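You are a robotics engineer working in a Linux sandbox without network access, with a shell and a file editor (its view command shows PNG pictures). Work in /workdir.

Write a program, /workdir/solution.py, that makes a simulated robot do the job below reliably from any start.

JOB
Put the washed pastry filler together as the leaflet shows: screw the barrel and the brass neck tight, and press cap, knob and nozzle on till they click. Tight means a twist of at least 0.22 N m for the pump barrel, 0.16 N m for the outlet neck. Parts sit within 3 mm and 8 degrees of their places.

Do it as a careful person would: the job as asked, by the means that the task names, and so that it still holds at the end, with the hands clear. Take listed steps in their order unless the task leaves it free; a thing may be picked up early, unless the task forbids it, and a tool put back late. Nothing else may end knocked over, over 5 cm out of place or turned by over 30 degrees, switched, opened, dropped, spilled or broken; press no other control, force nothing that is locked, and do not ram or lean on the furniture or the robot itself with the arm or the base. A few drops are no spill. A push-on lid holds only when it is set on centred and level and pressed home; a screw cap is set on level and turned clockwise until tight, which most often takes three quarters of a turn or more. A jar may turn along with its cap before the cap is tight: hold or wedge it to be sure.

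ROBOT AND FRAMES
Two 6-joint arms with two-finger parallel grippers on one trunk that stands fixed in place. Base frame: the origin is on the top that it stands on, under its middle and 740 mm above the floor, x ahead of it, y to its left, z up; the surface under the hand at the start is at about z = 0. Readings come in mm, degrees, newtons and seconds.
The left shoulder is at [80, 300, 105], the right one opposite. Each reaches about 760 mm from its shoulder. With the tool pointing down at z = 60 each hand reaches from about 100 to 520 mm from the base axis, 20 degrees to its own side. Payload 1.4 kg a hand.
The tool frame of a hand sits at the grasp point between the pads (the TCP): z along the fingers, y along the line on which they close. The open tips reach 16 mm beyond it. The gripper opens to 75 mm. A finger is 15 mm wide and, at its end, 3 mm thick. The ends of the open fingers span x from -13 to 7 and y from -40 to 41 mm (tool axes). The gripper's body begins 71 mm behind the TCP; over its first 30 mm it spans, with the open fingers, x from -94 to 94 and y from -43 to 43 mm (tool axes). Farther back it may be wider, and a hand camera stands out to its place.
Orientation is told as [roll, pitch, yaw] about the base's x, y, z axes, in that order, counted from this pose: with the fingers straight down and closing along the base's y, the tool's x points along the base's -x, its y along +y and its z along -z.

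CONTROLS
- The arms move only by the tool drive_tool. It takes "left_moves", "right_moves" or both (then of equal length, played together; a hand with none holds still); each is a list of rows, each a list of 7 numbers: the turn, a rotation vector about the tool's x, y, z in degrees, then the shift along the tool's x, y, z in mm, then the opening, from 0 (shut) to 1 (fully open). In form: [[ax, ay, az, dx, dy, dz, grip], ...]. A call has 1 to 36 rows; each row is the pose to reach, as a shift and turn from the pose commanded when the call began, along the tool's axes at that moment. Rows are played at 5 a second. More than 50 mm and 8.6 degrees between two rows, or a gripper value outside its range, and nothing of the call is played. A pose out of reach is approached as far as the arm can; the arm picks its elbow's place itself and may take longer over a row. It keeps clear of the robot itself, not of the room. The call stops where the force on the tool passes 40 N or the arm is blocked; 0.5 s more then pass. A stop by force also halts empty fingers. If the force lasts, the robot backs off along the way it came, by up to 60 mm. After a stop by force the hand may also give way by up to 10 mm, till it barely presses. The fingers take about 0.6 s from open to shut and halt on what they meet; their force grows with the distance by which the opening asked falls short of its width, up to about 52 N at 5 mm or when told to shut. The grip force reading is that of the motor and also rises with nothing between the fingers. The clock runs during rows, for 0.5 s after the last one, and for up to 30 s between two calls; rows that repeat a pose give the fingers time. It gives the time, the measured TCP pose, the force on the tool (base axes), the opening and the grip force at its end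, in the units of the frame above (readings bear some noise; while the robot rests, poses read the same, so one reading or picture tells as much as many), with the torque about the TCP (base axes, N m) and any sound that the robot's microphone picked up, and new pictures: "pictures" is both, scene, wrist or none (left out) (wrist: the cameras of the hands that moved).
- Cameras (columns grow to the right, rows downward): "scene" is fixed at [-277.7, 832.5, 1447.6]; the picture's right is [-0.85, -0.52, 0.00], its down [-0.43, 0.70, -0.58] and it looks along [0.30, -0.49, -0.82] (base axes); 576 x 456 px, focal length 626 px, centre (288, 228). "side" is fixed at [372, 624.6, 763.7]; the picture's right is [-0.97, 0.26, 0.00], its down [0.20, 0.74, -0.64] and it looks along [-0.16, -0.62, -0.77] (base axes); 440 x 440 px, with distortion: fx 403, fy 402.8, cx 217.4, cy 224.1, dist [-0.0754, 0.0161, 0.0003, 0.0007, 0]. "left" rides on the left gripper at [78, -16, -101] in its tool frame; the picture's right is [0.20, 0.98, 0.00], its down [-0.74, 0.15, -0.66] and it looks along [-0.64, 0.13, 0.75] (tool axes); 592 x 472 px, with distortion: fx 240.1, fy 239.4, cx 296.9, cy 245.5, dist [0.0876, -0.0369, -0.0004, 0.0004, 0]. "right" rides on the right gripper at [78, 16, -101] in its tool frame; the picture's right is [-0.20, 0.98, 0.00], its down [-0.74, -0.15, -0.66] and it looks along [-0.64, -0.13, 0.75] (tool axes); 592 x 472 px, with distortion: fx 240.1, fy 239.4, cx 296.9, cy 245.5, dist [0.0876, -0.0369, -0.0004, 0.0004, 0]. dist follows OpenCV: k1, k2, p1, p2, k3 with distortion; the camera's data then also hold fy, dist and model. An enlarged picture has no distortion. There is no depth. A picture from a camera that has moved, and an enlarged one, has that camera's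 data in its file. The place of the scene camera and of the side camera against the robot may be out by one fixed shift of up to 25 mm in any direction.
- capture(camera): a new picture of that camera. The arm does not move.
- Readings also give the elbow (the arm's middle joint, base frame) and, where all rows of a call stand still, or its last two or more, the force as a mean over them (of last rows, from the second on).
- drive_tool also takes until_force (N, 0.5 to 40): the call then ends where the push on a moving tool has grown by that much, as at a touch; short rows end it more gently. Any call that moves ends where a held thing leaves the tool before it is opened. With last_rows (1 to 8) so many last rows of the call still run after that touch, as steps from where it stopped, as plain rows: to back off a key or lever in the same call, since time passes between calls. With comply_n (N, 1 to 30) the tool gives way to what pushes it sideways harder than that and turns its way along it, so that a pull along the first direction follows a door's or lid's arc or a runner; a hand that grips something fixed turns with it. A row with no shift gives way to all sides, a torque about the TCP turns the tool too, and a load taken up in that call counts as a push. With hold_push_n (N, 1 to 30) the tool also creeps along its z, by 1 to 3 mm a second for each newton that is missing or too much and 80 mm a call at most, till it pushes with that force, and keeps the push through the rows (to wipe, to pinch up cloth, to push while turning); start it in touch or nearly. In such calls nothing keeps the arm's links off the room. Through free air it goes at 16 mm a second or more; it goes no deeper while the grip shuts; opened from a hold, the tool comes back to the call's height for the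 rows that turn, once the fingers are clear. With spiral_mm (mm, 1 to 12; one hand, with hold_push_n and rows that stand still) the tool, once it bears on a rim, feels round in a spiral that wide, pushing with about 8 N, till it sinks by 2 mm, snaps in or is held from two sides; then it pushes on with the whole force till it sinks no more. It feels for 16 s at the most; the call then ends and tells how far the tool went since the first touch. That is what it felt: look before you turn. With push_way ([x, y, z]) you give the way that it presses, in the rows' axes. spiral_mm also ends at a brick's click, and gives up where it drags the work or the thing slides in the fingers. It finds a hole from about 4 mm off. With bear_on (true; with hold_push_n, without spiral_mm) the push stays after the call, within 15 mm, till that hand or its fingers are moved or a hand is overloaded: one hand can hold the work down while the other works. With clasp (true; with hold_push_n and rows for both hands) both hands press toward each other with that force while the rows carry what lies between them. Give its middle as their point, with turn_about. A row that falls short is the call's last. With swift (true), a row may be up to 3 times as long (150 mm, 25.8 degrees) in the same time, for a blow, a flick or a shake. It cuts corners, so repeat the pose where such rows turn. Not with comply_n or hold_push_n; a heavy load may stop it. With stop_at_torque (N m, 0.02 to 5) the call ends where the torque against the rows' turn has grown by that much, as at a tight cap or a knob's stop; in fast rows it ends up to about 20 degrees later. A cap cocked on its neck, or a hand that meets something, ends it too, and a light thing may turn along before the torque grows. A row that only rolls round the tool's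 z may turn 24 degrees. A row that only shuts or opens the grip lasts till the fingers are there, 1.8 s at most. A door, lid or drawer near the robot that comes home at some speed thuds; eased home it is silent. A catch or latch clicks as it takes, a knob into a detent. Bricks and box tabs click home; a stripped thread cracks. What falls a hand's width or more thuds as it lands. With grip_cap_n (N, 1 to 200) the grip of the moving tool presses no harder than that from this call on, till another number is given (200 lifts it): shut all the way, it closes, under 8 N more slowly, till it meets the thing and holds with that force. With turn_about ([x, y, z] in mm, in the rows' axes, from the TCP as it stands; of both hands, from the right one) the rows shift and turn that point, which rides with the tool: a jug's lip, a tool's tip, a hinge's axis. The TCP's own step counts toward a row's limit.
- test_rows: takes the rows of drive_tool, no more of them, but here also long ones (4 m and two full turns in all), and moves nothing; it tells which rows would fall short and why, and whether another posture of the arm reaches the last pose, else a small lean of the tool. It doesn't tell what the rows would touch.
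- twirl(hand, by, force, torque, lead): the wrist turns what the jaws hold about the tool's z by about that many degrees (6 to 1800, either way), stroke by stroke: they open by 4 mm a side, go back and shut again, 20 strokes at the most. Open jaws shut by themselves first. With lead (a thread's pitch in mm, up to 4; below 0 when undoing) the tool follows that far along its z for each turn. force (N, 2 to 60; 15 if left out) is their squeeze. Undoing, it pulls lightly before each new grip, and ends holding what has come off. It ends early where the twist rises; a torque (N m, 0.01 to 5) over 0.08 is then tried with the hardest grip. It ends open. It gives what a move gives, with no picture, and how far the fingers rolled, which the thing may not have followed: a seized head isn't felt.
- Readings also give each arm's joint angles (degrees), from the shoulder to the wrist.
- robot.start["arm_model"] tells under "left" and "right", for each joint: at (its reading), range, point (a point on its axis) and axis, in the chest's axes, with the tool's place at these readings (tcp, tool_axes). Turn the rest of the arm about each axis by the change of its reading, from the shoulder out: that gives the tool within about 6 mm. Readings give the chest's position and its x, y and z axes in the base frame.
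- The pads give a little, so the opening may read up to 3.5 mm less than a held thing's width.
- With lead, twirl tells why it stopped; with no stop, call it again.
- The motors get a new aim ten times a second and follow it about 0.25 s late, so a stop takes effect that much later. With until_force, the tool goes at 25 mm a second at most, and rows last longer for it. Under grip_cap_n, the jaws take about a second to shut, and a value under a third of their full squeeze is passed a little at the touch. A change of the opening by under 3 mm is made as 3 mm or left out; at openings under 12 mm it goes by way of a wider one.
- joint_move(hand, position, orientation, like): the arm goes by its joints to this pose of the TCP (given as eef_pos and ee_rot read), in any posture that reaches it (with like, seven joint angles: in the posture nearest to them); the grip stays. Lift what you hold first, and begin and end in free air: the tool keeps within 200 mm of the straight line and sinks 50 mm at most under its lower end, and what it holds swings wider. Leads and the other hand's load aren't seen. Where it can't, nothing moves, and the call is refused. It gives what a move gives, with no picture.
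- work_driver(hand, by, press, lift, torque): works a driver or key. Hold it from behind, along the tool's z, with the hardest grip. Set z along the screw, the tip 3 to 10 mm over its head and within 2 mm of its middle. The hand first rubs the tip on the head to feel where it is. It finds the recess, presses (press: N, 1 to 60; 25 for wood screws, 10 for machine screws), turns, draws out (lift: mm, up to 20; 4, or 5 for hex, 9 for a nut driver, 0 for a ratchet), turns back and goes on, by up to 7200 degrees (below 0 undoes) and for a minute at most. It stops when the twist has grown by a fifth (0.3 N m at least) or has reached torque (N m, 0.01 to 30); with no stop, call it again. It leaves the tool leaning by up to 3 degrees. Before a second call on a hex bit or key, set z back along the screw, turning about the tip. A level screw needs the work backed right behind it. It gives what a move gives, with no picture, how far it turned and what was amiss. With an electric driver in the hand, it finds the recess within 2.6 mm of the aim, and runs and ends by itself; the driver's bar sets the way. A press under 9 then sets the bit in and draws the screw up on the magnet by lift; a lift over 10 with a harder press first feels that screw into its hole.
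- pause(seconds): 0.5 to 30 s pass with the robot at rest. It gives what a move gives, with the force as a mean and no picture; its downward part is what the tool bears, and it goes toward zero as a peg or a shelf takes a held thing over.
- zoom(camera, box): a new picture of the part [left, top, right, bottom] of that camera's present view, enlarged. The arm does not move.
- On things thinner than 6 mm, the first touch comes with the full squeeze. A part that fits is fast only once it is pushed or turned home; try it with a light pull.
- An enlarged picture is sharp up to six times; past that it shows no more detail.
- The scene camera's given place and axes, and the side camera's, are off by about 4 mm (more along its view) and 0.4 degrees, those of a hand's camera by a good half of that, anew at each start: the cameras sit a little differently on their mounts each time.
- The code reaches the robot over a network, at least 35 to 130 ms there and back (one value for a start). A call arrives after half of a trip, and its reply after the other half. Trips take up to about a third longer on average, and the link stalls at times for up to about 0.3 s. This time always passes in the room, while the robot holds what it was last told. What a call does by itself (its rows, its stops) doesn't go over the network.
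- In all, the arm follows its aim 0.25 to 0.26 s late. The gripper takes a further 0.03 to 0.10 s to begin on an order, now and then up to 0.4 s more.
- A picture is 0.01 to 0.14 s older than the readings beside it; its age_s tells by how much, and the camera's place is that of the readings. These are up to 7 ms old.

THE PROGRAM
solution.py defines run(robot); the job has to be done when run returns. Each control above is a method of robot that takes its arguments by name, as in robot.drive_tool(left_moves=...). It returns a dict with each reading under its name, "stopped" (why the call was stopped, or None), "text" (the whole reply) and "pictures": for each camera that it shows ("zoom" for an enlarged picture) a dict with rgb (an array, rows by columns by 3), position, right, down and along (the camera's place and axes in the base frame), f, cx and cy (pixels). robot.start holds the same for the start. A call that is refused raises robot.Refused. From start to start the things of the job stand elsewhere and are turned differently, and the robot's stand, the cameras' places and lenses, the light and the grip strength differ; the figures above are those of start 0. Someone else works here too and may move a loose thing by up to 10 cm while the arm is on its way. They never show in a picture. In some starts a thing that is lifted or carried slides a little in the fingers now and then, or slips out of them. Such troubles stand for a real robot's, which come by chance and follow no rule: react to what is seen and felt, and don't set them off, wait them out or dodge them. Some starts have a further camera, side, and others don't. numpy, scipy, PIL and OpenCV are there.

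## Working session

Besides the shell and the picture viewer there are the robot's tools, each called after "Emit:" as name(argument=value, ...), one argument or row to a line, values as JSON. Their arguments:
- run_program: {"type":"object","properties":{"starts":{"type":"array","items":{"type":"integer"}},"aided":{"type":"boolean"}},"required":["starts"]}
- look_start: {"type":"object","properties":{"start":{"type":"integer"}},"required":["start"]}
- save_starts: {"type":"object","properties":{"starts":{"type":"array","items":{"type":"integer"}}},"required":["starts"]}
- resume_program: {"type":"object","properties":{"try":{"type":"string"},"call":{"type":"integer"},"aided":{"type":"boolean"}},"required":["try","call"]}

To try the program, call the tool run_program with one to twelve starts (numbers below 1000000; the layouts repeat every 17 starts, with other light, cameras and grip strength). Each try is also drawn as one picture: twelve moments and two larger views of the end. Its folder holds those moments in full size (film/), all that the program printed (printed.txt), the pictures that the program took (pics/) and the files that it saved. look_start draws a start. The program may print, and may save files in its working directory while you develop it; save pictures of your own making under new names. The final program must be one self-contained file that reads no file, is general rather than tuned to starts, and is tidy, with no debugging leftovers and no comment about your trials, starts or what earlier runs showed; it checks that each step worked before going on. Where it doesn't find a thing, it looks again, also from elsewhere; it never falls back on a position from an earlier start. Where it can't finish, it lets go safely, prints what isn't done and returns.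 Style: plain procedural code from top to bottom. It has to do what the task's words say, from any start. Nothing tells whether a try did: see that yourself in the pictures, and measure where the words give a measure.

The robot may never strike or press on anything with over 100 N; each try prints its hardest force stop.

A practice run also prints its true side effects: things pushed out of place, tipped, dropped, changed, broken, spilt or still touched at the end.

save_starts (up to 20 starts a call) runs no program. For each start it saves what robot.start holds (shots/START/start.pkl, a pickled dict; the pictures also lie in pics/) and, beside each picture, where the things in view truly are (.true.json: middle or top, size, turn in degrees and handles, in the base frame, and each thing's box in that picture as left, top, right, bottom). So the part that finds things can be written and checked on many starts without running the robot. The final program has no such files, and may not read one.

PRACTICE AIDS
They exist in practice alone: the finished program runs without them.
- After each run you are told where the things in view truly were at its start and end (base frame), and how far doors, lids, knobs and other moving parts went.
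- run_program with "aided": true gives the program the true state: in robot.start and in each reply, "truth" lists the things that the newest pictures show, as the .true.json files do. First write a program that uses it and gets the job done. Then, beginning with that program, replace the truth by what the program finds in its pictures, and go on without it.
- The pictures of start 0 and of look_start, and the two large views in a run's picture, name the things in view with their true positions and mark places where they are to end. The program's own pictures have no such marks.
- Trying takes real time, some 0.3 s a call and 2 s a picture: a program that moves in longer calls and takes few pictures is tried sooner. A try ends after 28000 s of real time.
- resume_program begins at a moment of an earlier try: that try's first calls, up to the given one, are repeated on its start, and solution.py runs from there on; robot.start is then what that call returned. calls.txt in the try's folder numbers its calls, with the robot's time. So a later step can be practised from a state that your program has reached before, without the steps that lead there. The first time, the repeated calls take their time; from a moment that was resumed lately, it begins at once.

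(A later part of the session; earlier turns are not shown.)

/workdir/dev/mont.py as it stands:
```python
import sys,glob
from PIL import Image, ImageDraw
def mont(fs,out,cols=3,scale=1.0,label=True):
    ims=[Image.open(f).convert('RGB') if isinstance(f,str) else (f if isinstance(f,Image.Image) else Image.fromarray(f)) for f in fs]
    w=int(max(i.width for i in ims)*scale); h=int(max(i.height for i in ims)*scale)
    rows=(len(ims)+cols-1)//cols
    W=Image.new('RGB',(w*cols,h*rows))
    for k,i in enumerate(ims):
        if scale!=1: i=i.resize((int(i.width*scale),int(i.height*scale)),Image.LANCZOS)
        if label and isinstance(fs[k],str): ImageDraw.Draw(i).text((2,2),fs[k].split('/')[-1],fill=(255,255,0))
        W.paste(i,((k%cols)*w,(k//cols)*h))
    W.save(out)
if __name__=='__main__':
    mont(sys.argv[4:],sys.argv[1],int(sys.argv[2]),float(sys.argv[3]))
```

Emit:
run_program(
  starts=[148,149,150,151,152,153,154,155,156,157,158,159],
  aided=false,
)

```text
start 148: the program ran to its end; ended at 1457 s after 773 calls; force stops 1, the hardest at 40 N; side effects: none; picture: runs/046_start148/film.png
truly, at the start (base frame, mm): valve ball middle [234.0, 415.0, 27.0], turned -93.0 degrees; valve ball middle [236.0, 465.0, 27.0], turned -93.0 degrees; valve cage middle [246.0, 558.0, 35.0], turned 163.0 degrees; hopper middle [418.0, 409.0, 56.0], turned -121.0 degrees; hopper cover middle [401.0, 552.0, 27.0], turned -42.0 degrees; gasket middle [294.0, 422.0, 23.0], turned -93.0 degrees; piston middle [416.0, 132.0, 10.0], turned 174.0 degrees; drip collar middle [123.0, -142.0, 7.0], turned 163.0 degrees; pump barrel middle [409.0, -130.0, 31.0], turned 48.0 degrees; barrel cap middle [169.0, -60.0, 8.0], turned -85.0 degrees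; plunger knob middle [261.0, 45.0, 25.0], turned -103.0 degrees; outlet neck middle [320.0, -117.0, 27.0], turned -14.0 degrees; nozzle middle [232.0, -36.0, 25.0], turned 138.0 degrees; pastry filler base middle [345.0, 215.0, 25.0], turned -90.0 degrees; filler leaflet middle [601.0, 236.0, 133.0], turned -88.0 degrees; hopper board middle [322.0, 480.0, 12.0], turned -93.0 degrees
truly, at the end (base frame, mm): valve ball middle [345.0, 293.0, 27.0], turned -136.0 degrees; valve ball middle [345.0, 131.0, 27.0], turned -145.0 degrees; valve cage middle [345.0, 293.0, 44.0], turned -1.0 degrees; hopper middle [344.0, 293.0, 83.0], turned -146.0 degrees; hopper cover middle [344.0, 293.0, 135.0], turned -81.0 degrees; gasket middle [344.0, 202.0, 37.0], turned -151.0 degrees; piston middle [345.0, 203.0, 96.0], turned 40.0 degrees; drip collar middle [345.0, 131.0, 79.0], turned -180.0 degrees; pump barrel middle [345.0, 203.0, 76.0], turned -169.0 degrees; barrel cap middle [345.0, 203.0, 112.0], turned -37.0 degrees; plunger knob middle [345.0, 203.0, 154.0], turned -74.0 degrees; outlet neck middle [345.0, 131.0, 62.0], turned -116.0 degrees; nozzle middle [345.0, 131.0, 100.0], turned 98.0 degrees; hopper board middle [322.0, 480.0, 12.0], turned -93.0 degrees; pastry filler base middle [345.0, 215.0, 25.0], turned -90.0 degrees
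The cage slipped out of the fingers; looking for it.
The nozzle slipped out of the fingers; looking for it.
The pastry filler is assembled.

start 149: the program ran to its end; ended at 1376 s after 819 calls; force stops 0; side effects: none; picture: runs/046_start149/film.png
truly, at the start (base frame, mm): valve ball middle [173.0, -25.0, 27.0], turned -45.0 degrees; valve ball middle [138.0, 11.0, 27.0], turned -45.0 degrees; valve cage middle [39.0, 118.0, 23.0], turned 40.0 degrees; hopper middle [234.0, 169.0, 56.0], turned -85.0 degrees; hopper cover middle [144.0, 108.0, 27.0], turned -45.0 degrees; gasket middle [209.0, 25.0, 23.0], turned -45.0 degrees; piston middle [643.0, -326.0, 70.0], turned 25.0 degrees; drip collar middle [420.0, -465.0, 7.0], turned 115.0 degrees; pump barrel middle [572.0, -152.0, 32.0], turned -42.0 degrees; barrel cap middle [554.0, -395.0, 20.0], turned 138.0 degrees; plunger knob middle [458.0, -272.0, 25.0], turned -127.0 degrees; outlet neck middle [502.0, -172.0, 15.0], turned 115.0 degrees; nozzle middle [620.0, -240.0, 21.0], turned 72.0 degrees; pump board middle [562.0, -293.0, 11.0], turned -45.0 degrees; pastry filler base middle [375.0, -99.0, 25.0], turned -45.0 degrees; hopper board middle [184.0, 85.0, 12.0], turned -45.0 degrees
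truly, at the end (base frame, mm): valve ball middle [434.0, -159.0, 27.0], turned -83.0 degrees; valve ball middle [320.0, -44.0, 27.0], turned -71.0 degrees; valve cage middle [320.0, -44.0, 44.0], turned 112.0 degrees; hopper middle [319.0, -44.0, 83.0], turned -127.0 degrees; hopper cover middle [319.0, -45.0, 135.0], turned -73.0 degrees; gasket middle [383.0, -109.0, 37.0], turned -83.0 degrees; piston middle [383.0, -107.0, 96.0], turned 51.0 degrees; drip collar middle [433.0, -159.0, 79.0], turned 160.0 degrees; pump barrel middle [383.0, -108.0, 76.0], turned -94.0 degrees; barrel cap middle [383.0, -108.0, 112.0], turned 170.0 degrees; plunger knob middle [383.0, -107.0, 154.0], turned -130.0 degrees; outlet neck middle [434.0, -159.0, 62.0], turned -86.0 degrees; nozzle middle [434.0, -159.0, 100.0], turned -115.0 degrees
The pastry filler is assembled.

start 150: the program ran to its end; ended at 1384 s after 808 calls; force stops 0; side effects: none; picture: runs/046_start150/film.png
truly, at the start (base frame, mm): valve ball middle [167.0, -25.0, 27.0], turned -44.0 degrees; valve ball middle [131.0, 10.0, 27.0], turned -44.0 degrees; valve cage middle [21.0, 96.0, 23.0], turned -15.0 degrees; hopper middle [192.0, 208.0, 56.0], turned -163.0 degrees; hopper cover middle [136.0, 108.0, 27.0], turned -44.0 degrees; gasket middle [202.0, 25.0, 23.0], turned -44.0 degrees; piston middle [621.0, -301.0, 70.0], turned 5.0 degrees; drip collar middle [460.0, -553.0, 7.0], turned -168.0 degrees; pump barrel middle [578.0, -142.0, 31.0], turned 119.0 degrees; barrel cap middle [438.0, -415.0, 8.0], turned -95.0 degrees; plunger knob middle [407.0, -350.0, 16.0], turned 137.0 degrees; outlet neck middle [505.0, -219.0, 27.0], turned 48.0 degrees; nozzle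 middle [569.0, -272.0, 21.0], turned 84.0 degrees; pump board middle [562.0, -293.0, 11.0], turned -45.0 degrees; pastry filler base middle [375.0, -99.0, 25.0], turned -45.0 degrees; hopper board middle [176.0, 85.0, 12.0], turned -44.0 degrees
truly, at the end (base frame, mm): valve ball middle [434.0, -159.0, 27.0], turned -77.0 degrees; valve ball middle [320.0, -44.0, 27.0], turned -80.0 degrees; valve cage middle [320.0, -45.0, 44.0], turned -154.0 degrees; hopper middle [320.0, -44.0, 83.0], turned 166.0 degrees; hopper cover middle [319.0, -45.0, 135.0], turned -81.0 degrees; gasket middle [384.0, -108.0, 37.0], turned 7.0 degrees; piston middle [383.0, -108.0, 96.0], turned 38.0 degrees; drip collar middle [434.0, -159.0, 79.0], turned -131.0 degrees; pump barrel middle [383.0, -108.0, 76.0], turned -173.0 degrees; barrel cap middle [383.0, -108.0, 112.0], turned -71.0 degrees; plunger knob middle [383.0, -108.0, 154.0], turned 26.0 degrees; outlet neck middle [434.0, -159.0, 62.0], turned -131.0 degrees; nozzle middle [434.0, -159.0, 100.0], turned -116.0 degrees
The pastry filler is assembled.

start 151: the program ran to its end; ended at 1746 s after 991 calls; force stops 2, the hardest at 54 N; side effects: none; picture: runs/046_start151/film.png
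truly, at the start (base frame, mm): valve ball middle [253.0, 195.0, 27.0], turned -89.0 degrees; valve ball middle [252.0, 245.0, 27.0], turned -89.0 degrees; valve cage middle [309.0, 418.0, 23.0], turned -26.0 degrees; hopper middle [422.0, 198.0, 56.0], turned -98.0 degrees; hopper cover middle [324.0, 311.0, 27.0], turned -89.0 degrees; gasket middle [313.0, 206.0, 23.0], turned -89.0 degrees; piston middle [432.0, -313.0, 70.0], turned 162.0 degrees; drip collar middle [154.0, -360.0, 7.0], turned 13.0 degrees; pump barrel middle [441.0, -178.0, 31.0], turned -150.0 degrees; barrel cap middle [161.0, -255.0, 8.0], turned -100.0 degrees; plunger knob middle [352.0, -321.0, 25.0], turned 74.0 degrees; outlet neck middle [260.0, -211.0, 27.0], turned 92.0 degrees; nozzle middle [319.0, -133.0, 16.0], turned 87.0 degrees; hopper board middle [337.0, 267.0, 12.0], turned -89.0 degrees; pump board middle [340.0, -255.0, 11.0], turned -90.0 degrees; pastry filler base middle [345.0, 15.0, 25.0], turned -90.0 degrees
truly, at the end (base frame, mm): valve ball middle [345.0, 93.0, 27.0], turned -146.0 degrees; valve ball middle [345.0, -69.0, 27.0], turned -159.0 degrees; valve cage middle [345.0, 93.0, 44.0], turned -38.0 degrees; hopper middle [345.0, 93.0, 83.0], turned -170.0 degrees; hopper cover middle [345.0, 93.0, 135.0], turned -128.0 degrees; gasket middle [344.0, 3.0, 37.0], turned 25.0 degrees; piston middle [345.0, 3.0, 96.0], turned -147.0 degrees; drip collar middle [346.0, -69.0, 79.0], turned 2.0 degrees; pump barrel middle [345.0, 3.0, 76.0], turned 7.0 degrees; barrel cap middle [345.0, 3.0, 112.0], turned -163.0 degrees; plunger knob middle [345.0, 3.0, 154.0], turned 127.0 degrees; outlet neck middle [345.0, -69.0, 62.0], turned -49.0 degrees; nozzle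 middle [345.0, -69.0, 100.0], turned 177.0 degrees; hopper board middle [337.0, 267.0, 12.0], turned -89.0 degrees; pump board middle [340.0, -255.0, 11.0], turned -90.0 degrees
The barrel slipped out of the fingers; looking for it.
The neck slipped out of the fingers; looking for it.
The hopper slipped out of the fingers; looking for it.
The hopper slipped out of the fingers; looking for it.
The pastry filler is assembled.

start 152: the program ran to its end; ended at 1563 s after 903 calls; force stops 0; side effects: none; picture: runs/046_start152/film.png
truly, at the start (base frame, mm): valve ball middle [264.0, 32.0, 27.0], turned -91.0 degrees; valve ball middle [265.0, 82.0, 27.0], turned -91.0 degrees; valve cage middle [192.0, 123.0, 23.0], turned -2.0 degrees; hopper middle [440.0, 105.0, 56.0], turned 177.0 degrees; hopper cover middle [339.0, 146.0, 27.0], turned -91.0 degrees; gasket middle [324.0, 41.0, 23.0], turned -91.0 degrees; piston middle [399.0, -467.0, 70.0], turned -47.0 degrees; drip collar middle [99.0, -581.0, 7.0], turned -38.0 degrees; pump barrel middle [362.0, -334.0, 20.0], turned 90.0 degrees; barrel cap middle [169.0, -480.0, 8.0], turned 136.0 degrees; plunger knob middle [300.0, -404.0, 25.0], turned -100.0 degrees; outlet neck middle [351.0, -551.0, 27.0], turned 129.0 degrees; nozzle middle [453.0, -453.0, 22.0], turned 70.0 degrees; pastry filler base middle [345.0, -185.0, 25.0], turned -90.0 degrees; pump board middle [352.0, -477.0, 11.0], turned -93.0 degrees; filler leaflet middle [602.0, -186.0, 133.0], turned -91.0 degrees
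truly, at the end (base frame, mm): valve ball middle [345.0, -107.0, 27.0], turned -22.0 degrees; valve ball middle [345.0, -269.0, 27.0], turned -142.0 degrees; valve cage middle [345.0, -106.0, 44.0], turned 31.0 degrees; hopper middle [346.0, -107.0, 83.0], turned 175.0 degrees; hopper cover middle [345.0, -106.0, 135.0], turned -116.0 degrees; gasket middle [345.0, -198.0, 36.0], turned 84.0 degrees; piston middle [345.0, -197.0, 96.0], turned 3.0 degrees; drip collar middle [345.0, -268.0, 79.0], turned -78.0 degrees; pump barrel middle [345.0, -197.0, 76.0], turned 27.0 degrees; barrel cap middle [345.0, -197.0, 112.0], turned 148.0 degrees; plunger knob middle [345.0, -197.0, 154.0], turned -55.0 degrees; outlet neck middle [345.0, -269.0, 62.0], turned -179.0 degrees; nozzle middle [345.0, -269.0, 100.0], turned -139.0 degrees; pump board middle [352.0, -478.0, 11.0], turned -92.0 degrees
The gasket slipped out of the fingers; looking for it.
The neck slipped out of the fingers; looking for it.
The pastry filler is assembled.

start 153: the program ran to its end; ended at 1491 s after 834 calls; force stops 0; side effects: none; picture: runs/046_start153/film.png
truly, at the start (base frame, mm): valve ball middle [255.0, 234.0, 27.0], turned -92.0 degrees; valve ball middle [257.0, 284.0, 27.0], turned -92.0 degrees; valve cage middle [185.0, 364.0, 23.0], turned -89.0 degrees; hopper middle [394.0, 216.0, 56.0], turned -1.0 degrees; hopper cover middle [406.0, 347.0, 27.0], turned -149.0 degrees; gasket middle [316.0, 242.0, 23.0], turned -92.0 degrees; piston middle [379.0, -319.0, 70.0], turned 170.0 degrees; drip collar middle [173.0, -266.0, 7.0], turned -135.0 degrees; pump barrel middle [479.0, -165.0, 20.0], turned 5.0 degrees; barrel cap middle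 [255.0, -250.0, 20.0], turned 90.0 degrees; plunger knob middle [358.0, -120.0, 17.0], turned 75.0 degrees; outlet neck middle [226.0, -130.0, 16.0], turned 156.0 degrees; nozzle middle [303.0, -182.0, 21.0], turned 136.0 degrees; hopper board middle [343.0, 301.0, 12.0], turned -92.0 degrees; pump board middle [340.0, -255.0, 11.0], turned -90.0 degrees; pastry filler base middle [345.0, 15.0, 25.0], turned -90.0 degrees
truly, at the end (base frame, mm): valve ball middle [345.0, -69.0, 27.0], turned -117.0 degrees; valve ball middle [345.0, 93.0, 27.0], turned -125.0 degrees; valve cage middle [345.0, 94.0, 44.0], turned 158.0 degrees; hopper middle [345.0, 93.0, 83.0], turned -36.0 degrees; hopper cover middle [345.0, 93.0, 135.0], turned 166.0 degrees; gasket middle [344.0, 4.0, 36.0], turned 26.0 degrees; piston middle [346.0, 3.0, 96.0], turned -142.0 degrees; drip collar middle [346.0, -69.0, 79.0], turned -175.0 degrees; pump barrel middle [345.0, 3.0, 76.0], turned -18.0 degrees; barrel cap middle [345.0, 3.0, 112.0], turned -18.0 degrees; plunger knob middle [346.0, 3.0, 154.0], turned 79.0 degrees; outlet neck middle [345.0, -69.0, 62.0], turned 175.0 degrees; nozzle middle [345.0, -69.0, 100.0], turned 172.0 degrees; hopper board middle [343.0, 301.0, 12.0], turned -92.0 degrees; pump board middle [340.0, -255.0, 11.0], turned -90.0 degrees
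The pastry filler is assembled.

start 154: the program ran to its end; ended at 1320 s after 718 calls; force stops 0; side effects: none; picture: runs/046_start154/film.png
truly, at the start (base frame, mm): valve ball middle [268.0, 396.0, 27.0], turned -83.0 degrees; valve ball middle [262.0, 446.0, 27.0], turned -83.0 degrees; valve cage middle [314.0, 524.0, 35.0], turned -98.0 degrees; hopper middle [417.0, 450.0, 56.0], turned -83.0 degrees; hopper cover middle [419.0, 563.0, 27.0], turned 132.0 degrees; gasket middle [326.0, 413.0, 23.0], turned -83.0 degrees; piston middle [387.0, -120.0, 70.0], turned -32.0 degrees; drip collar middle [224.0, -101.0, 19.0], turned -13.0 degrees; pump barrel middle [379.0, 74.0, 20.0], turned 90.0 degrees; barrel cap middle [187.0, -180.0, 8.0], turned 83.0 degrees; plunger knob middle [224.0, -25.0, 25.0], turned -18.0 degrees; outlet neck middle [326.0, 47.0, 27.0], turned -4.0 degrees; nozzle middle [375.0, -67.0, 21.0], turned -21.0 degrees; hopper board middle [344.0, 476.0, 12.0], turned -83.0 degrees; pump board middle [340.0, -55.0, 11.0], turned -90.0 degrees; pastry filler base middle [345.0, 215.0, 25.0], turned -90.0 degrees
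truly, at the end (base frame, mm): valve ball middle [344.0, 131.0, 27.0], turned -125.0 degrees; valve ball middle [345.0, 293.0, 27.0], turned -142.0 degrees; valve cage middle [345.0, 293.0, 44.0], turned 179.0 degrees; hopper middle [344.0, 293.0, 83.0], turned -107.0 degrees; hopper cover middle [344.0, 293.0, 135.0], turned 100.0 degrees; gasket middle [344.0, 203.0, 36.0], turned -44.0 degrees; piston middle [344.0, 203.0, 96.0], turned -2.0 degrees; drip collar middle [345.0, 131.0, 79.0], turned -4.0 degrees; pump barrel middle [345.0, 203.0, 76.0], turned 76.0 degrees; barrel cap middle [345.0, 203.0, 112.0], turned -95.0 degrees; plunger knob middle [344.0, 203.0, 154.0], turned 28.0 degrees; outlet neck middle [344.0, 131.0, 62.0], turned -119.0 degrees; nozzle middle [344.0, 131.0, 100.0], turned 149.0 degrees; hopper board middle [344.0, 476.0, 12.0], turned -83.0 degrees; pastry filler base middle [345.0, 215.0, 25.0], turned -90.0 degrees
The pastry filler is assembled.

start 155: the program ran to its end; ended at 1581 s after 875 calls; force stops 0; side effects: none; picture: runs/046_start155/film.png
truly, at the start (base frame, mm): valve ball middle [263.0, 108.0, 27.0], turned -91.0 degrees; valve ball middle [264.0, 158.0, 27.0], turned -91.0 degrees; valve cage middle [151.0, 272.0, 10.0], turned 98.0 degrees; hopper middle [444.0, 200.0, 56.0], turned 71.0 degrees; hopper cover middle [338.0, 222.0, 27.0], turned -91.0 degrees; gasket middle [323.0, 117.0, 23.0], turned -91.0 degrees; piston middle [401.0, -179.0, 19.0], turned 179.0 degrees; drip collar middle [132.0, -458.0, 7.0], turned 159.0 degrees; pump barrel middle [456.0, -307.0, 32.0], turned 148.0 degrees; barrel cap middle [187.0, -353.0, 8.0], turned -173.0 degrees; plunger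 knob middle [370.0, -315.0, 25.0], turned -156.0 degrees; outlet neck middle [236.0, -214.0, 15.0], turned 94.0 degrees; nozzle middle [446.0, -407.0, 21.0], turned -48.0 degrees; pump board middle [340.0, -355.0, 11.0], turned -90.0 degrees; hopper board middle [349.0, 177.0, 12.0], turned -91.0 degrees; pastry filler base middle [345.0, -85.0, 25.0], turned -90.0 degrees
truly, at the end (base frame, mm): valve ball middle [343.0, -170.0, 27.0], turned -95.0 degrees; valve ball middle [345.0, -8.0, 27.0], turned -95.0 degrees; valve cage middle [344.0, -8.0, 44.0], turned 21.0 degrees; hopper middle [345.0, -7.0, 83.0], turned 29.0 degrees; hopper cover middle [344.0, -8.0, 135.0], turned -122.0 degrees; gasket middle [344.0, -97.0, 36.0], turned 104.0 degrees; piston middle [344.0, -97.0, 96.0], turned 107.0 degrees; drip collar middle [342.0, -169.0, 79.0], turned 39.0 degrees; pump barrel middle [344.0, -98.0, 76.0], turned -148.0 degrees; barrel cap middle [344.0, -98.0, 112.0], turned -178.0 degrees; plunger knob middle [344.0, -97.0, 154.0], turned -124.0 degrees; outlet neck middle [343.0, -170.0, 62.0], turned 73.0 degrees; nozzle middle [343.0, -170.0, 100.0], turned -75.0 degrees; pump board middle [340.0, -355.0, 11.0], turned -90.0 degrees; hopper board middle [349.0, 177.0, 12.0], turned -91.0 degrees
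The neck slipped out of the fingers; looking for it.
The pastry filler is assembled.

start 156: the program ran to its end; ended at 1322 s after 729 calls; force stops 0; side effects: none; picture: runs/046_start156/film.png
truly, at the start (base frame, mm): valve cage middle [313.0, 277.0, 35.0], turned 78.0 degrees; hopper middle [412.0, 204.0, 56.0], turned -117.0 degrees; hopper cover middle [411.0, 354.0, 27.0], turned 151.0 degrees; gasket middle [325.0, 213.0, 23.0], turned -91.0 degrees; piston middle [457.0, -182.0, 70.0], turned 178.0 degrees; drip collar middle [250.0, -373.0, 15.0], turned -76.0 degrees; pump barrel middle [387.0, -151.0, 32.0], turned 109.0 degrees; barrel cap middle [213.0, -281.0, 17.0], turned 16.0 degrees; plunger knob middle [411.0, -329.0, 25.0], turned -33.0 degrees; outlet neck middle [213.0, -123.0, 16.0], turned -20.0 degrees; nozzle middle [440.0, -235.0, 23.0], turned -104.0 degrees; hopper board middle [351.0, 273.0, 12.0], turned -91.0 degrees; pump board middle [340.0, -255.0, 11.0], turned -90.0 degrees; pastry filler base middle [345.0, 15.0, 25.0], turned -90.0 degrees; filler leaflet middle [601.0, 23.0, 133.0], turned -89.0 degrees
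truly, at the end (base frame, mm): valve ball middle [345.0, -69.0, 27.0], turned -121.0 degrees; valve ball middle [345.0, 93.0, 27.0], turned -130.0 degrees; valve cage middle [346.0, 93.0, 44.0], turned -33.0 degrees; hopper middle [345.0, 93.0, 83.0], turned -141.0 degrees; hopper cover middle [344.0, 94.0, 135.0], turned 106.0 degrees; gasket middle [345.0, 3.0, 36.0], turned 76.0 degrees; piston middle [345.0, 3.0, 96.0], turned -159.0 degrees; drip collar middle [345.0, -68.0, 79.0], turned 102.0 degrees; pump barrel middle [345.0, 3.0, 76.0], turned -179.0 degrees; barrel cap middle [345.0, 3.0, 112.0], turned 177.0 degrees; plunger knob middle [345.0, 3.0, 154.0], turned -27.0 degrees; outlet neck middle [345.0, -69.0, 62.0], turned -138.0 degrees; nozzle middle [345.0, -69.0, 100.0], turned -89.0 degrees; hopper board middle [351.0, 273.0, 12.0], turned -91.0 degrees; pump board middle [340.0, -255.0, 11.0], turned -90.0 degrees
The pastry filler is assembled.

start 157: the program ran to its end; ended at 1334 s after 730 calls; force stops 0; side effects: none; picture: runs/046_start157/film.png
truly, at the start (base frame, mm): valve ball middle [251.0, 269.0, 27.0], turned -88.0 degrees; valve cage middle [168.0, 253.0, 10.0], turned 91.0 degrees; hopper middle [407.0, 259.0, 56.0], turned -89.0 degrees; hopper cover middle [322.0, 336.0, 27.0], turned -88.0 degrees; gasket middle [312.0, 231.0, 23.0], turned -88.0 degrees; piston middle [323.0, -322.0, 70.0], turned -96.0 degrees; drip collar middle [254.0, -373.0, 15.0], turned 99.0 degrees; pump barrel middle [407.0, -245.0, 31.0], turned 66.0 degrees; barrel cap middle [255.0, -250.0, 20.0], turned 90.0 degrees; plunger knob middle [370.0, -335.0, 25.0], turned 91.0 degrees; outlet neck middle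 [448.0, -103.0, 15.0], turned 97.0 degrees; nozzle middle [286.0, -126.0, 9.0], turned 81.0 degrees; hopper board middle [335.0, 292.0, 12.0], turned -88.0 degrees; pump board middle [340.0, -255.0, 11.0], turned -90.0 degrees; pastry filler base middle [345.0, 15.0, 25.0], turned -90.0 degrees; filler leaflet middle [601.0, 22.0, 133.0], turned -88.0 degrees
truly, at the end (base frame, mm): valve ball middle [345.0, 93.0, 27.0], turned -141.0 degrees; valve ball middle [345.0, -69.0, 27.0], turned -157.0 degrees; valve cage middle [344.0, 93.0, 44.0], turned 163.0 degrees; hopper middle [345.0, 93.0, 83.0], turned -127.0 degrees; hopper cover middle [345.0, 93.0, 135.0], turned -127.0 degrees; gasket middle [344.0, 3.0, 37.0], turned -76.0 degrees; piston middle [345.0, 3.0, 96.0], turned -47.0 degrees; drip collar middle [345.0, -69.0, 79.0], turned -82.0 degrees; pump barrel middle [345.0, 3.0, 76.0], turned 165.0 degrees; barrel cap middle [345.0, 3.0, 112.0], turned 176.0 degrees; plunger knob middle [345.0, 3.0, 154.0], turned 142.0 degrees; outlet neck middle [345.0, -69.0, 62.0], turned -8.0 degrees; nozzle middle [345.0, -69.0, 100.0], turned -9.0 degrees; hopper board middle [335.0, 292.0, 12.0], turned -88.0 degrees; pump board middle [340.0, -255.0, 11.0], turned -90.0 degrees
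The pastry filler is assembled.

start 158: the program ran to its end; ended at 1164 s after 664 calls; force stops 0; side effects: none; picture: runs/046_start158/film.png
truly, at the start (base frame, mm): valve ball middle [274.0, 389.0, 27.0], turned -80.0 degrees; valve ball middle [265.0, 438.0, 27.0], turned -80.0 degrees; hopper middle [427.0, 407.0, 56.0], turned -167.0 degrees; hopper cover middle [383.0, 554.0, 27.0], turned 165.0 degrees; gasket middle [332.0, 409.0, 23.0], turned -80.0 degrees; piston middle [444.0, -67.0, 70.0], turned -133.0 degrees; drip collar middle [135.0, -84.0, 7.0], turned -1.0 degrees; pump barrel middle [410.0, -5.0, 50.0], turned 90.0 degrees; barrel cap middle [181.0, -166.0, 8.0], turned -179.0 degrees; plunger knob middle [403.0, -132.0, 25.0], turned 66.0 degrees; outlet neck middle [441.0, 71.0, 16.0], turned -155.0 degrees; nozzle middle [333.0, -94.0, 22.0], turned -51.0 degrees; pastry filler base middle [345.0, 215.0, 25.0], turned -90.0 degrees; filler leaflet middle [600.0, 207.0, 133.0], turned -90.0 degrees; hopper board middle [345.0, 473.0, 12.0], turned -80.0 degrees; pump board middle [340.0, -55.0, 11.0], turned -90.0 degrees
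truly, at the end (base frame, mm): valve ball middle [345.0, 293.0, 27.0], turned -100.0 degrees; valve ball middle [344.0, 131.0, 27.0], turned -142.0 degrees; valve cage middle [344.0, 293.0, 44.0], turned -1.0 degrees; hopper middle [344.0, 293.0, 83.0], turned 175.0 degrees; hopper cover middle [344.0, 293.0, 135.0], turned 123.0 degrees; gasket middle [344.0, 204.0, 36.0], turned 176.0 degrees; piston middle [345.0, 203.0, 96.0], turned -101.0 degrees; drip collar middle [344.0, 130.0, 79.0], turned -170.0 degrees; pump barrel middle [345.0, 203.0, 76.0], turned 111.0 degrees; barrel cap middle [345.0, 203.0, 112.0], turned -125.0 degrees; plunger knob middle [345.0, 203.0, 154.0], turned 89.0 degrees; outlet neck middle [344.0, 131.0, 62.0], turned -179.0 degrees; nozzle middle [345.0, 131.0, 100.0], turned -34.0 degrees; hopper board middle [345.0, 473.0, 12.0], turned -80.0 degrees; pastry filler base middle [345.0, 215.0, 25.0], turned -90.0 degrees
The pastry filler is assembled.

start 159: the program ran to its end; ended at 1193 s after 690 calls; force stops 0; side effects: none; picture: runs/046_start159/film.png
truly, at the start (base frame, mm): valve ball middle [247.0, 125.0, 27.0], turned -95.0 degrees; valve ball middle [251.0, 174.0, 27.0], turned -95.0 degrees; valve cage middle [223.0, 286.0, 35.0], turned 155.0 degrees; hopper middle [446.0, 189.0, 56.0], turned 82.0 degrees; hopper cover middle [329.0, 233.0, 27.0], turned -95.0 degrees; gasket middle [308.0, 130.0, 23.0], turned -95.0 degrees; piston middle [332.0, -422.0, 70.0], turned 150.0 degrees; drip collar middle [200.0, -446.0, 13.0], turned -41.0 degrees; pump barrel middle [410.0, -305.0, 50.0], turned 90.0 degrees; barrel cap middle [181.0, -359.0, 8.0], turned 159.0 degrees;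 plunger knob middle [159.0, -259.0, 13.0], turned -168.0 degrees; outlet neck middle [453.0, -383.0, 27.0], turned 152.0 degrees; nozzle middle [275.0, -288.0, 21.0], turned 172.0 degrees; hopper board middle [338.0, 187.0, 12.0], turned -95.0 degrees; pump board middle [340.0, -355.0, 11.0], turned -90.0 degrees; pastry filler base middle [345.0, -85.0, 25.0], turned -90.0 degrees
truly, at the end (base frame, mm): valve cage middle [346.0, -7.0, 44.0], turned 19.0 degrees; hopper middle [345.0, -7.0, 83.0], turned 49.0 degrees; hopper cover middle [344.0, -6.0, 135.0], turned -128.0 degrees; gasket middle [344.0, -98.0, 37.0], turned -146.0 degrees; piston middle [344.0, -98.0, 96.0], turned -153.0 degrees; drip collar middle [344.0, -169.0, 79.0], turned -139.0 degrees; pump barrel middle [344.0, -98.0, 76.0], turned 156.0 degrees; barrel cap middle [344.0, -98.0, 112.0], turned 124.0 degrees; plunger knob middle [344.0, -98.0, 154.0], turned 45.0 degrees; outlet neck middle [343.0, -169.0, 62.0], turned -141.0 degrees; nozzle middle [343.0, -170.0, 100.0], turned -75.0 degrees; pump board middle [340.0, -355.0, 11.0], turned -90.0 degrees; hopper board middle [338.0, 187.0, 12.0], turned -95.0 degrees
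The pastry filler is assembled.
```

```bash
cd /workdir && cmp solution.py /tmp/final4.py && cmp solution.py runs/046_start159/solution.py && echo same; grep -v "drive_tool$\|zoom$\|capture$" runs/046_start151/calls.txt runs/046_start148/calls.txt | cut -c1-200 | head -30; python3 dev/mont.py /tmp/m159.png 8 0.3 $(ls runs/046_start159/pics/*zoom.png | sort -t/ -k4 -n | awk -F/ '{n=$NF+0; if(n>=85&&n<=200) print}'); python3 dev/mont.py /tmp/m151.png 13 0.2 $(ls runs/046_start151/pics/*zoom.png | sort -t/ -k4 -n | awk 'NR>60 && NR%2==0')
```

```text
same
```

View /tmp/m159.png

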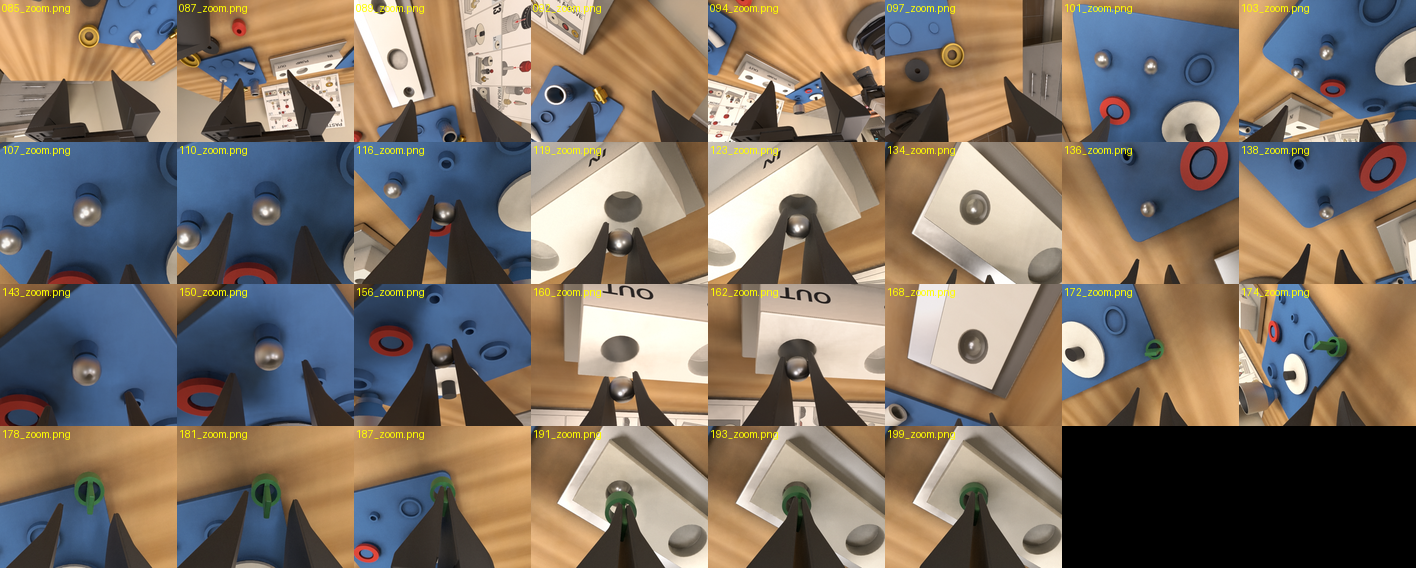

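View /workdir/runs/046_start151/film.png

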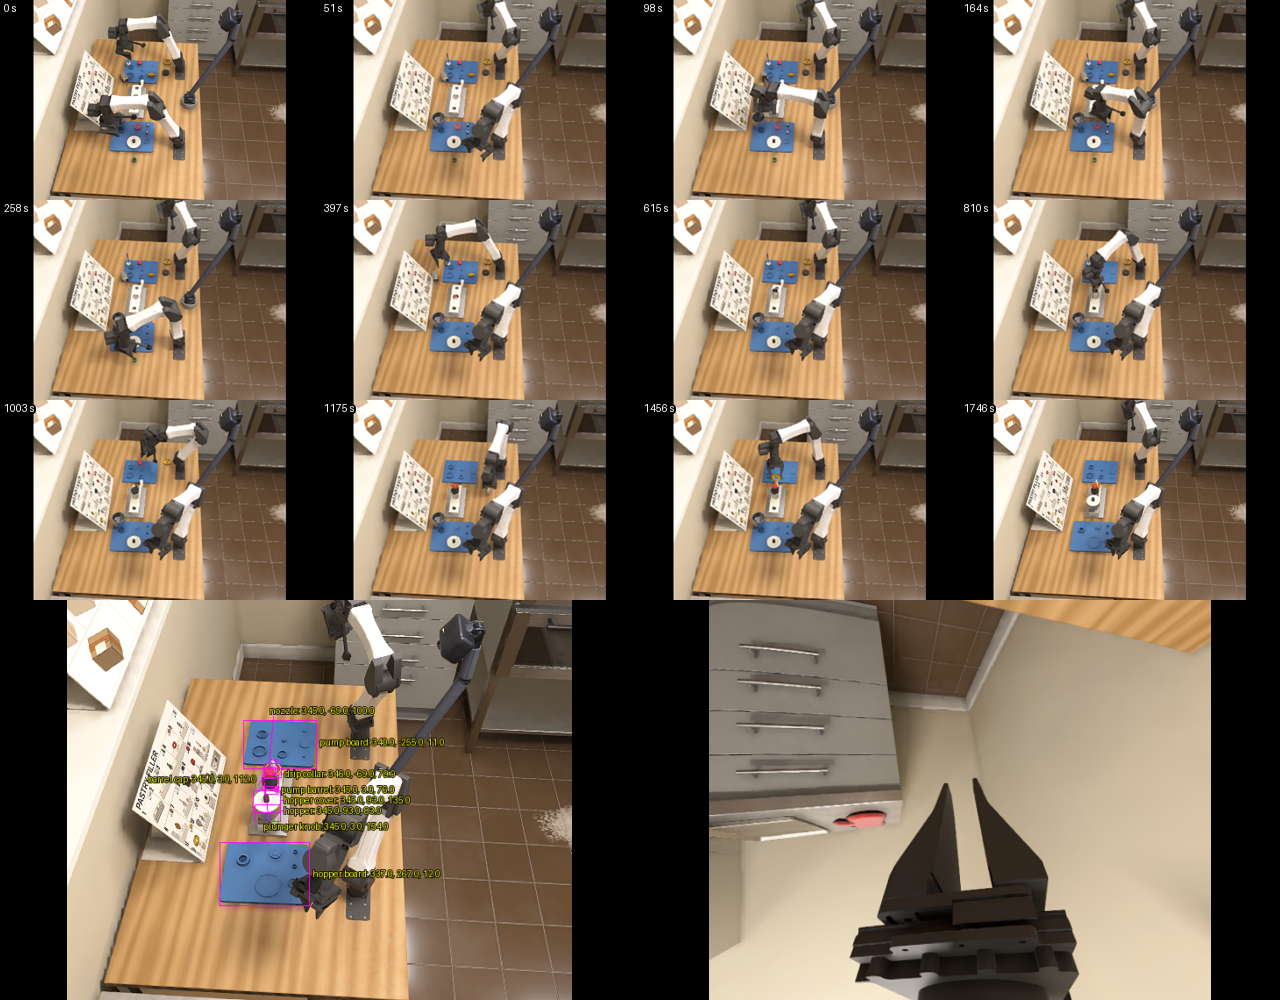

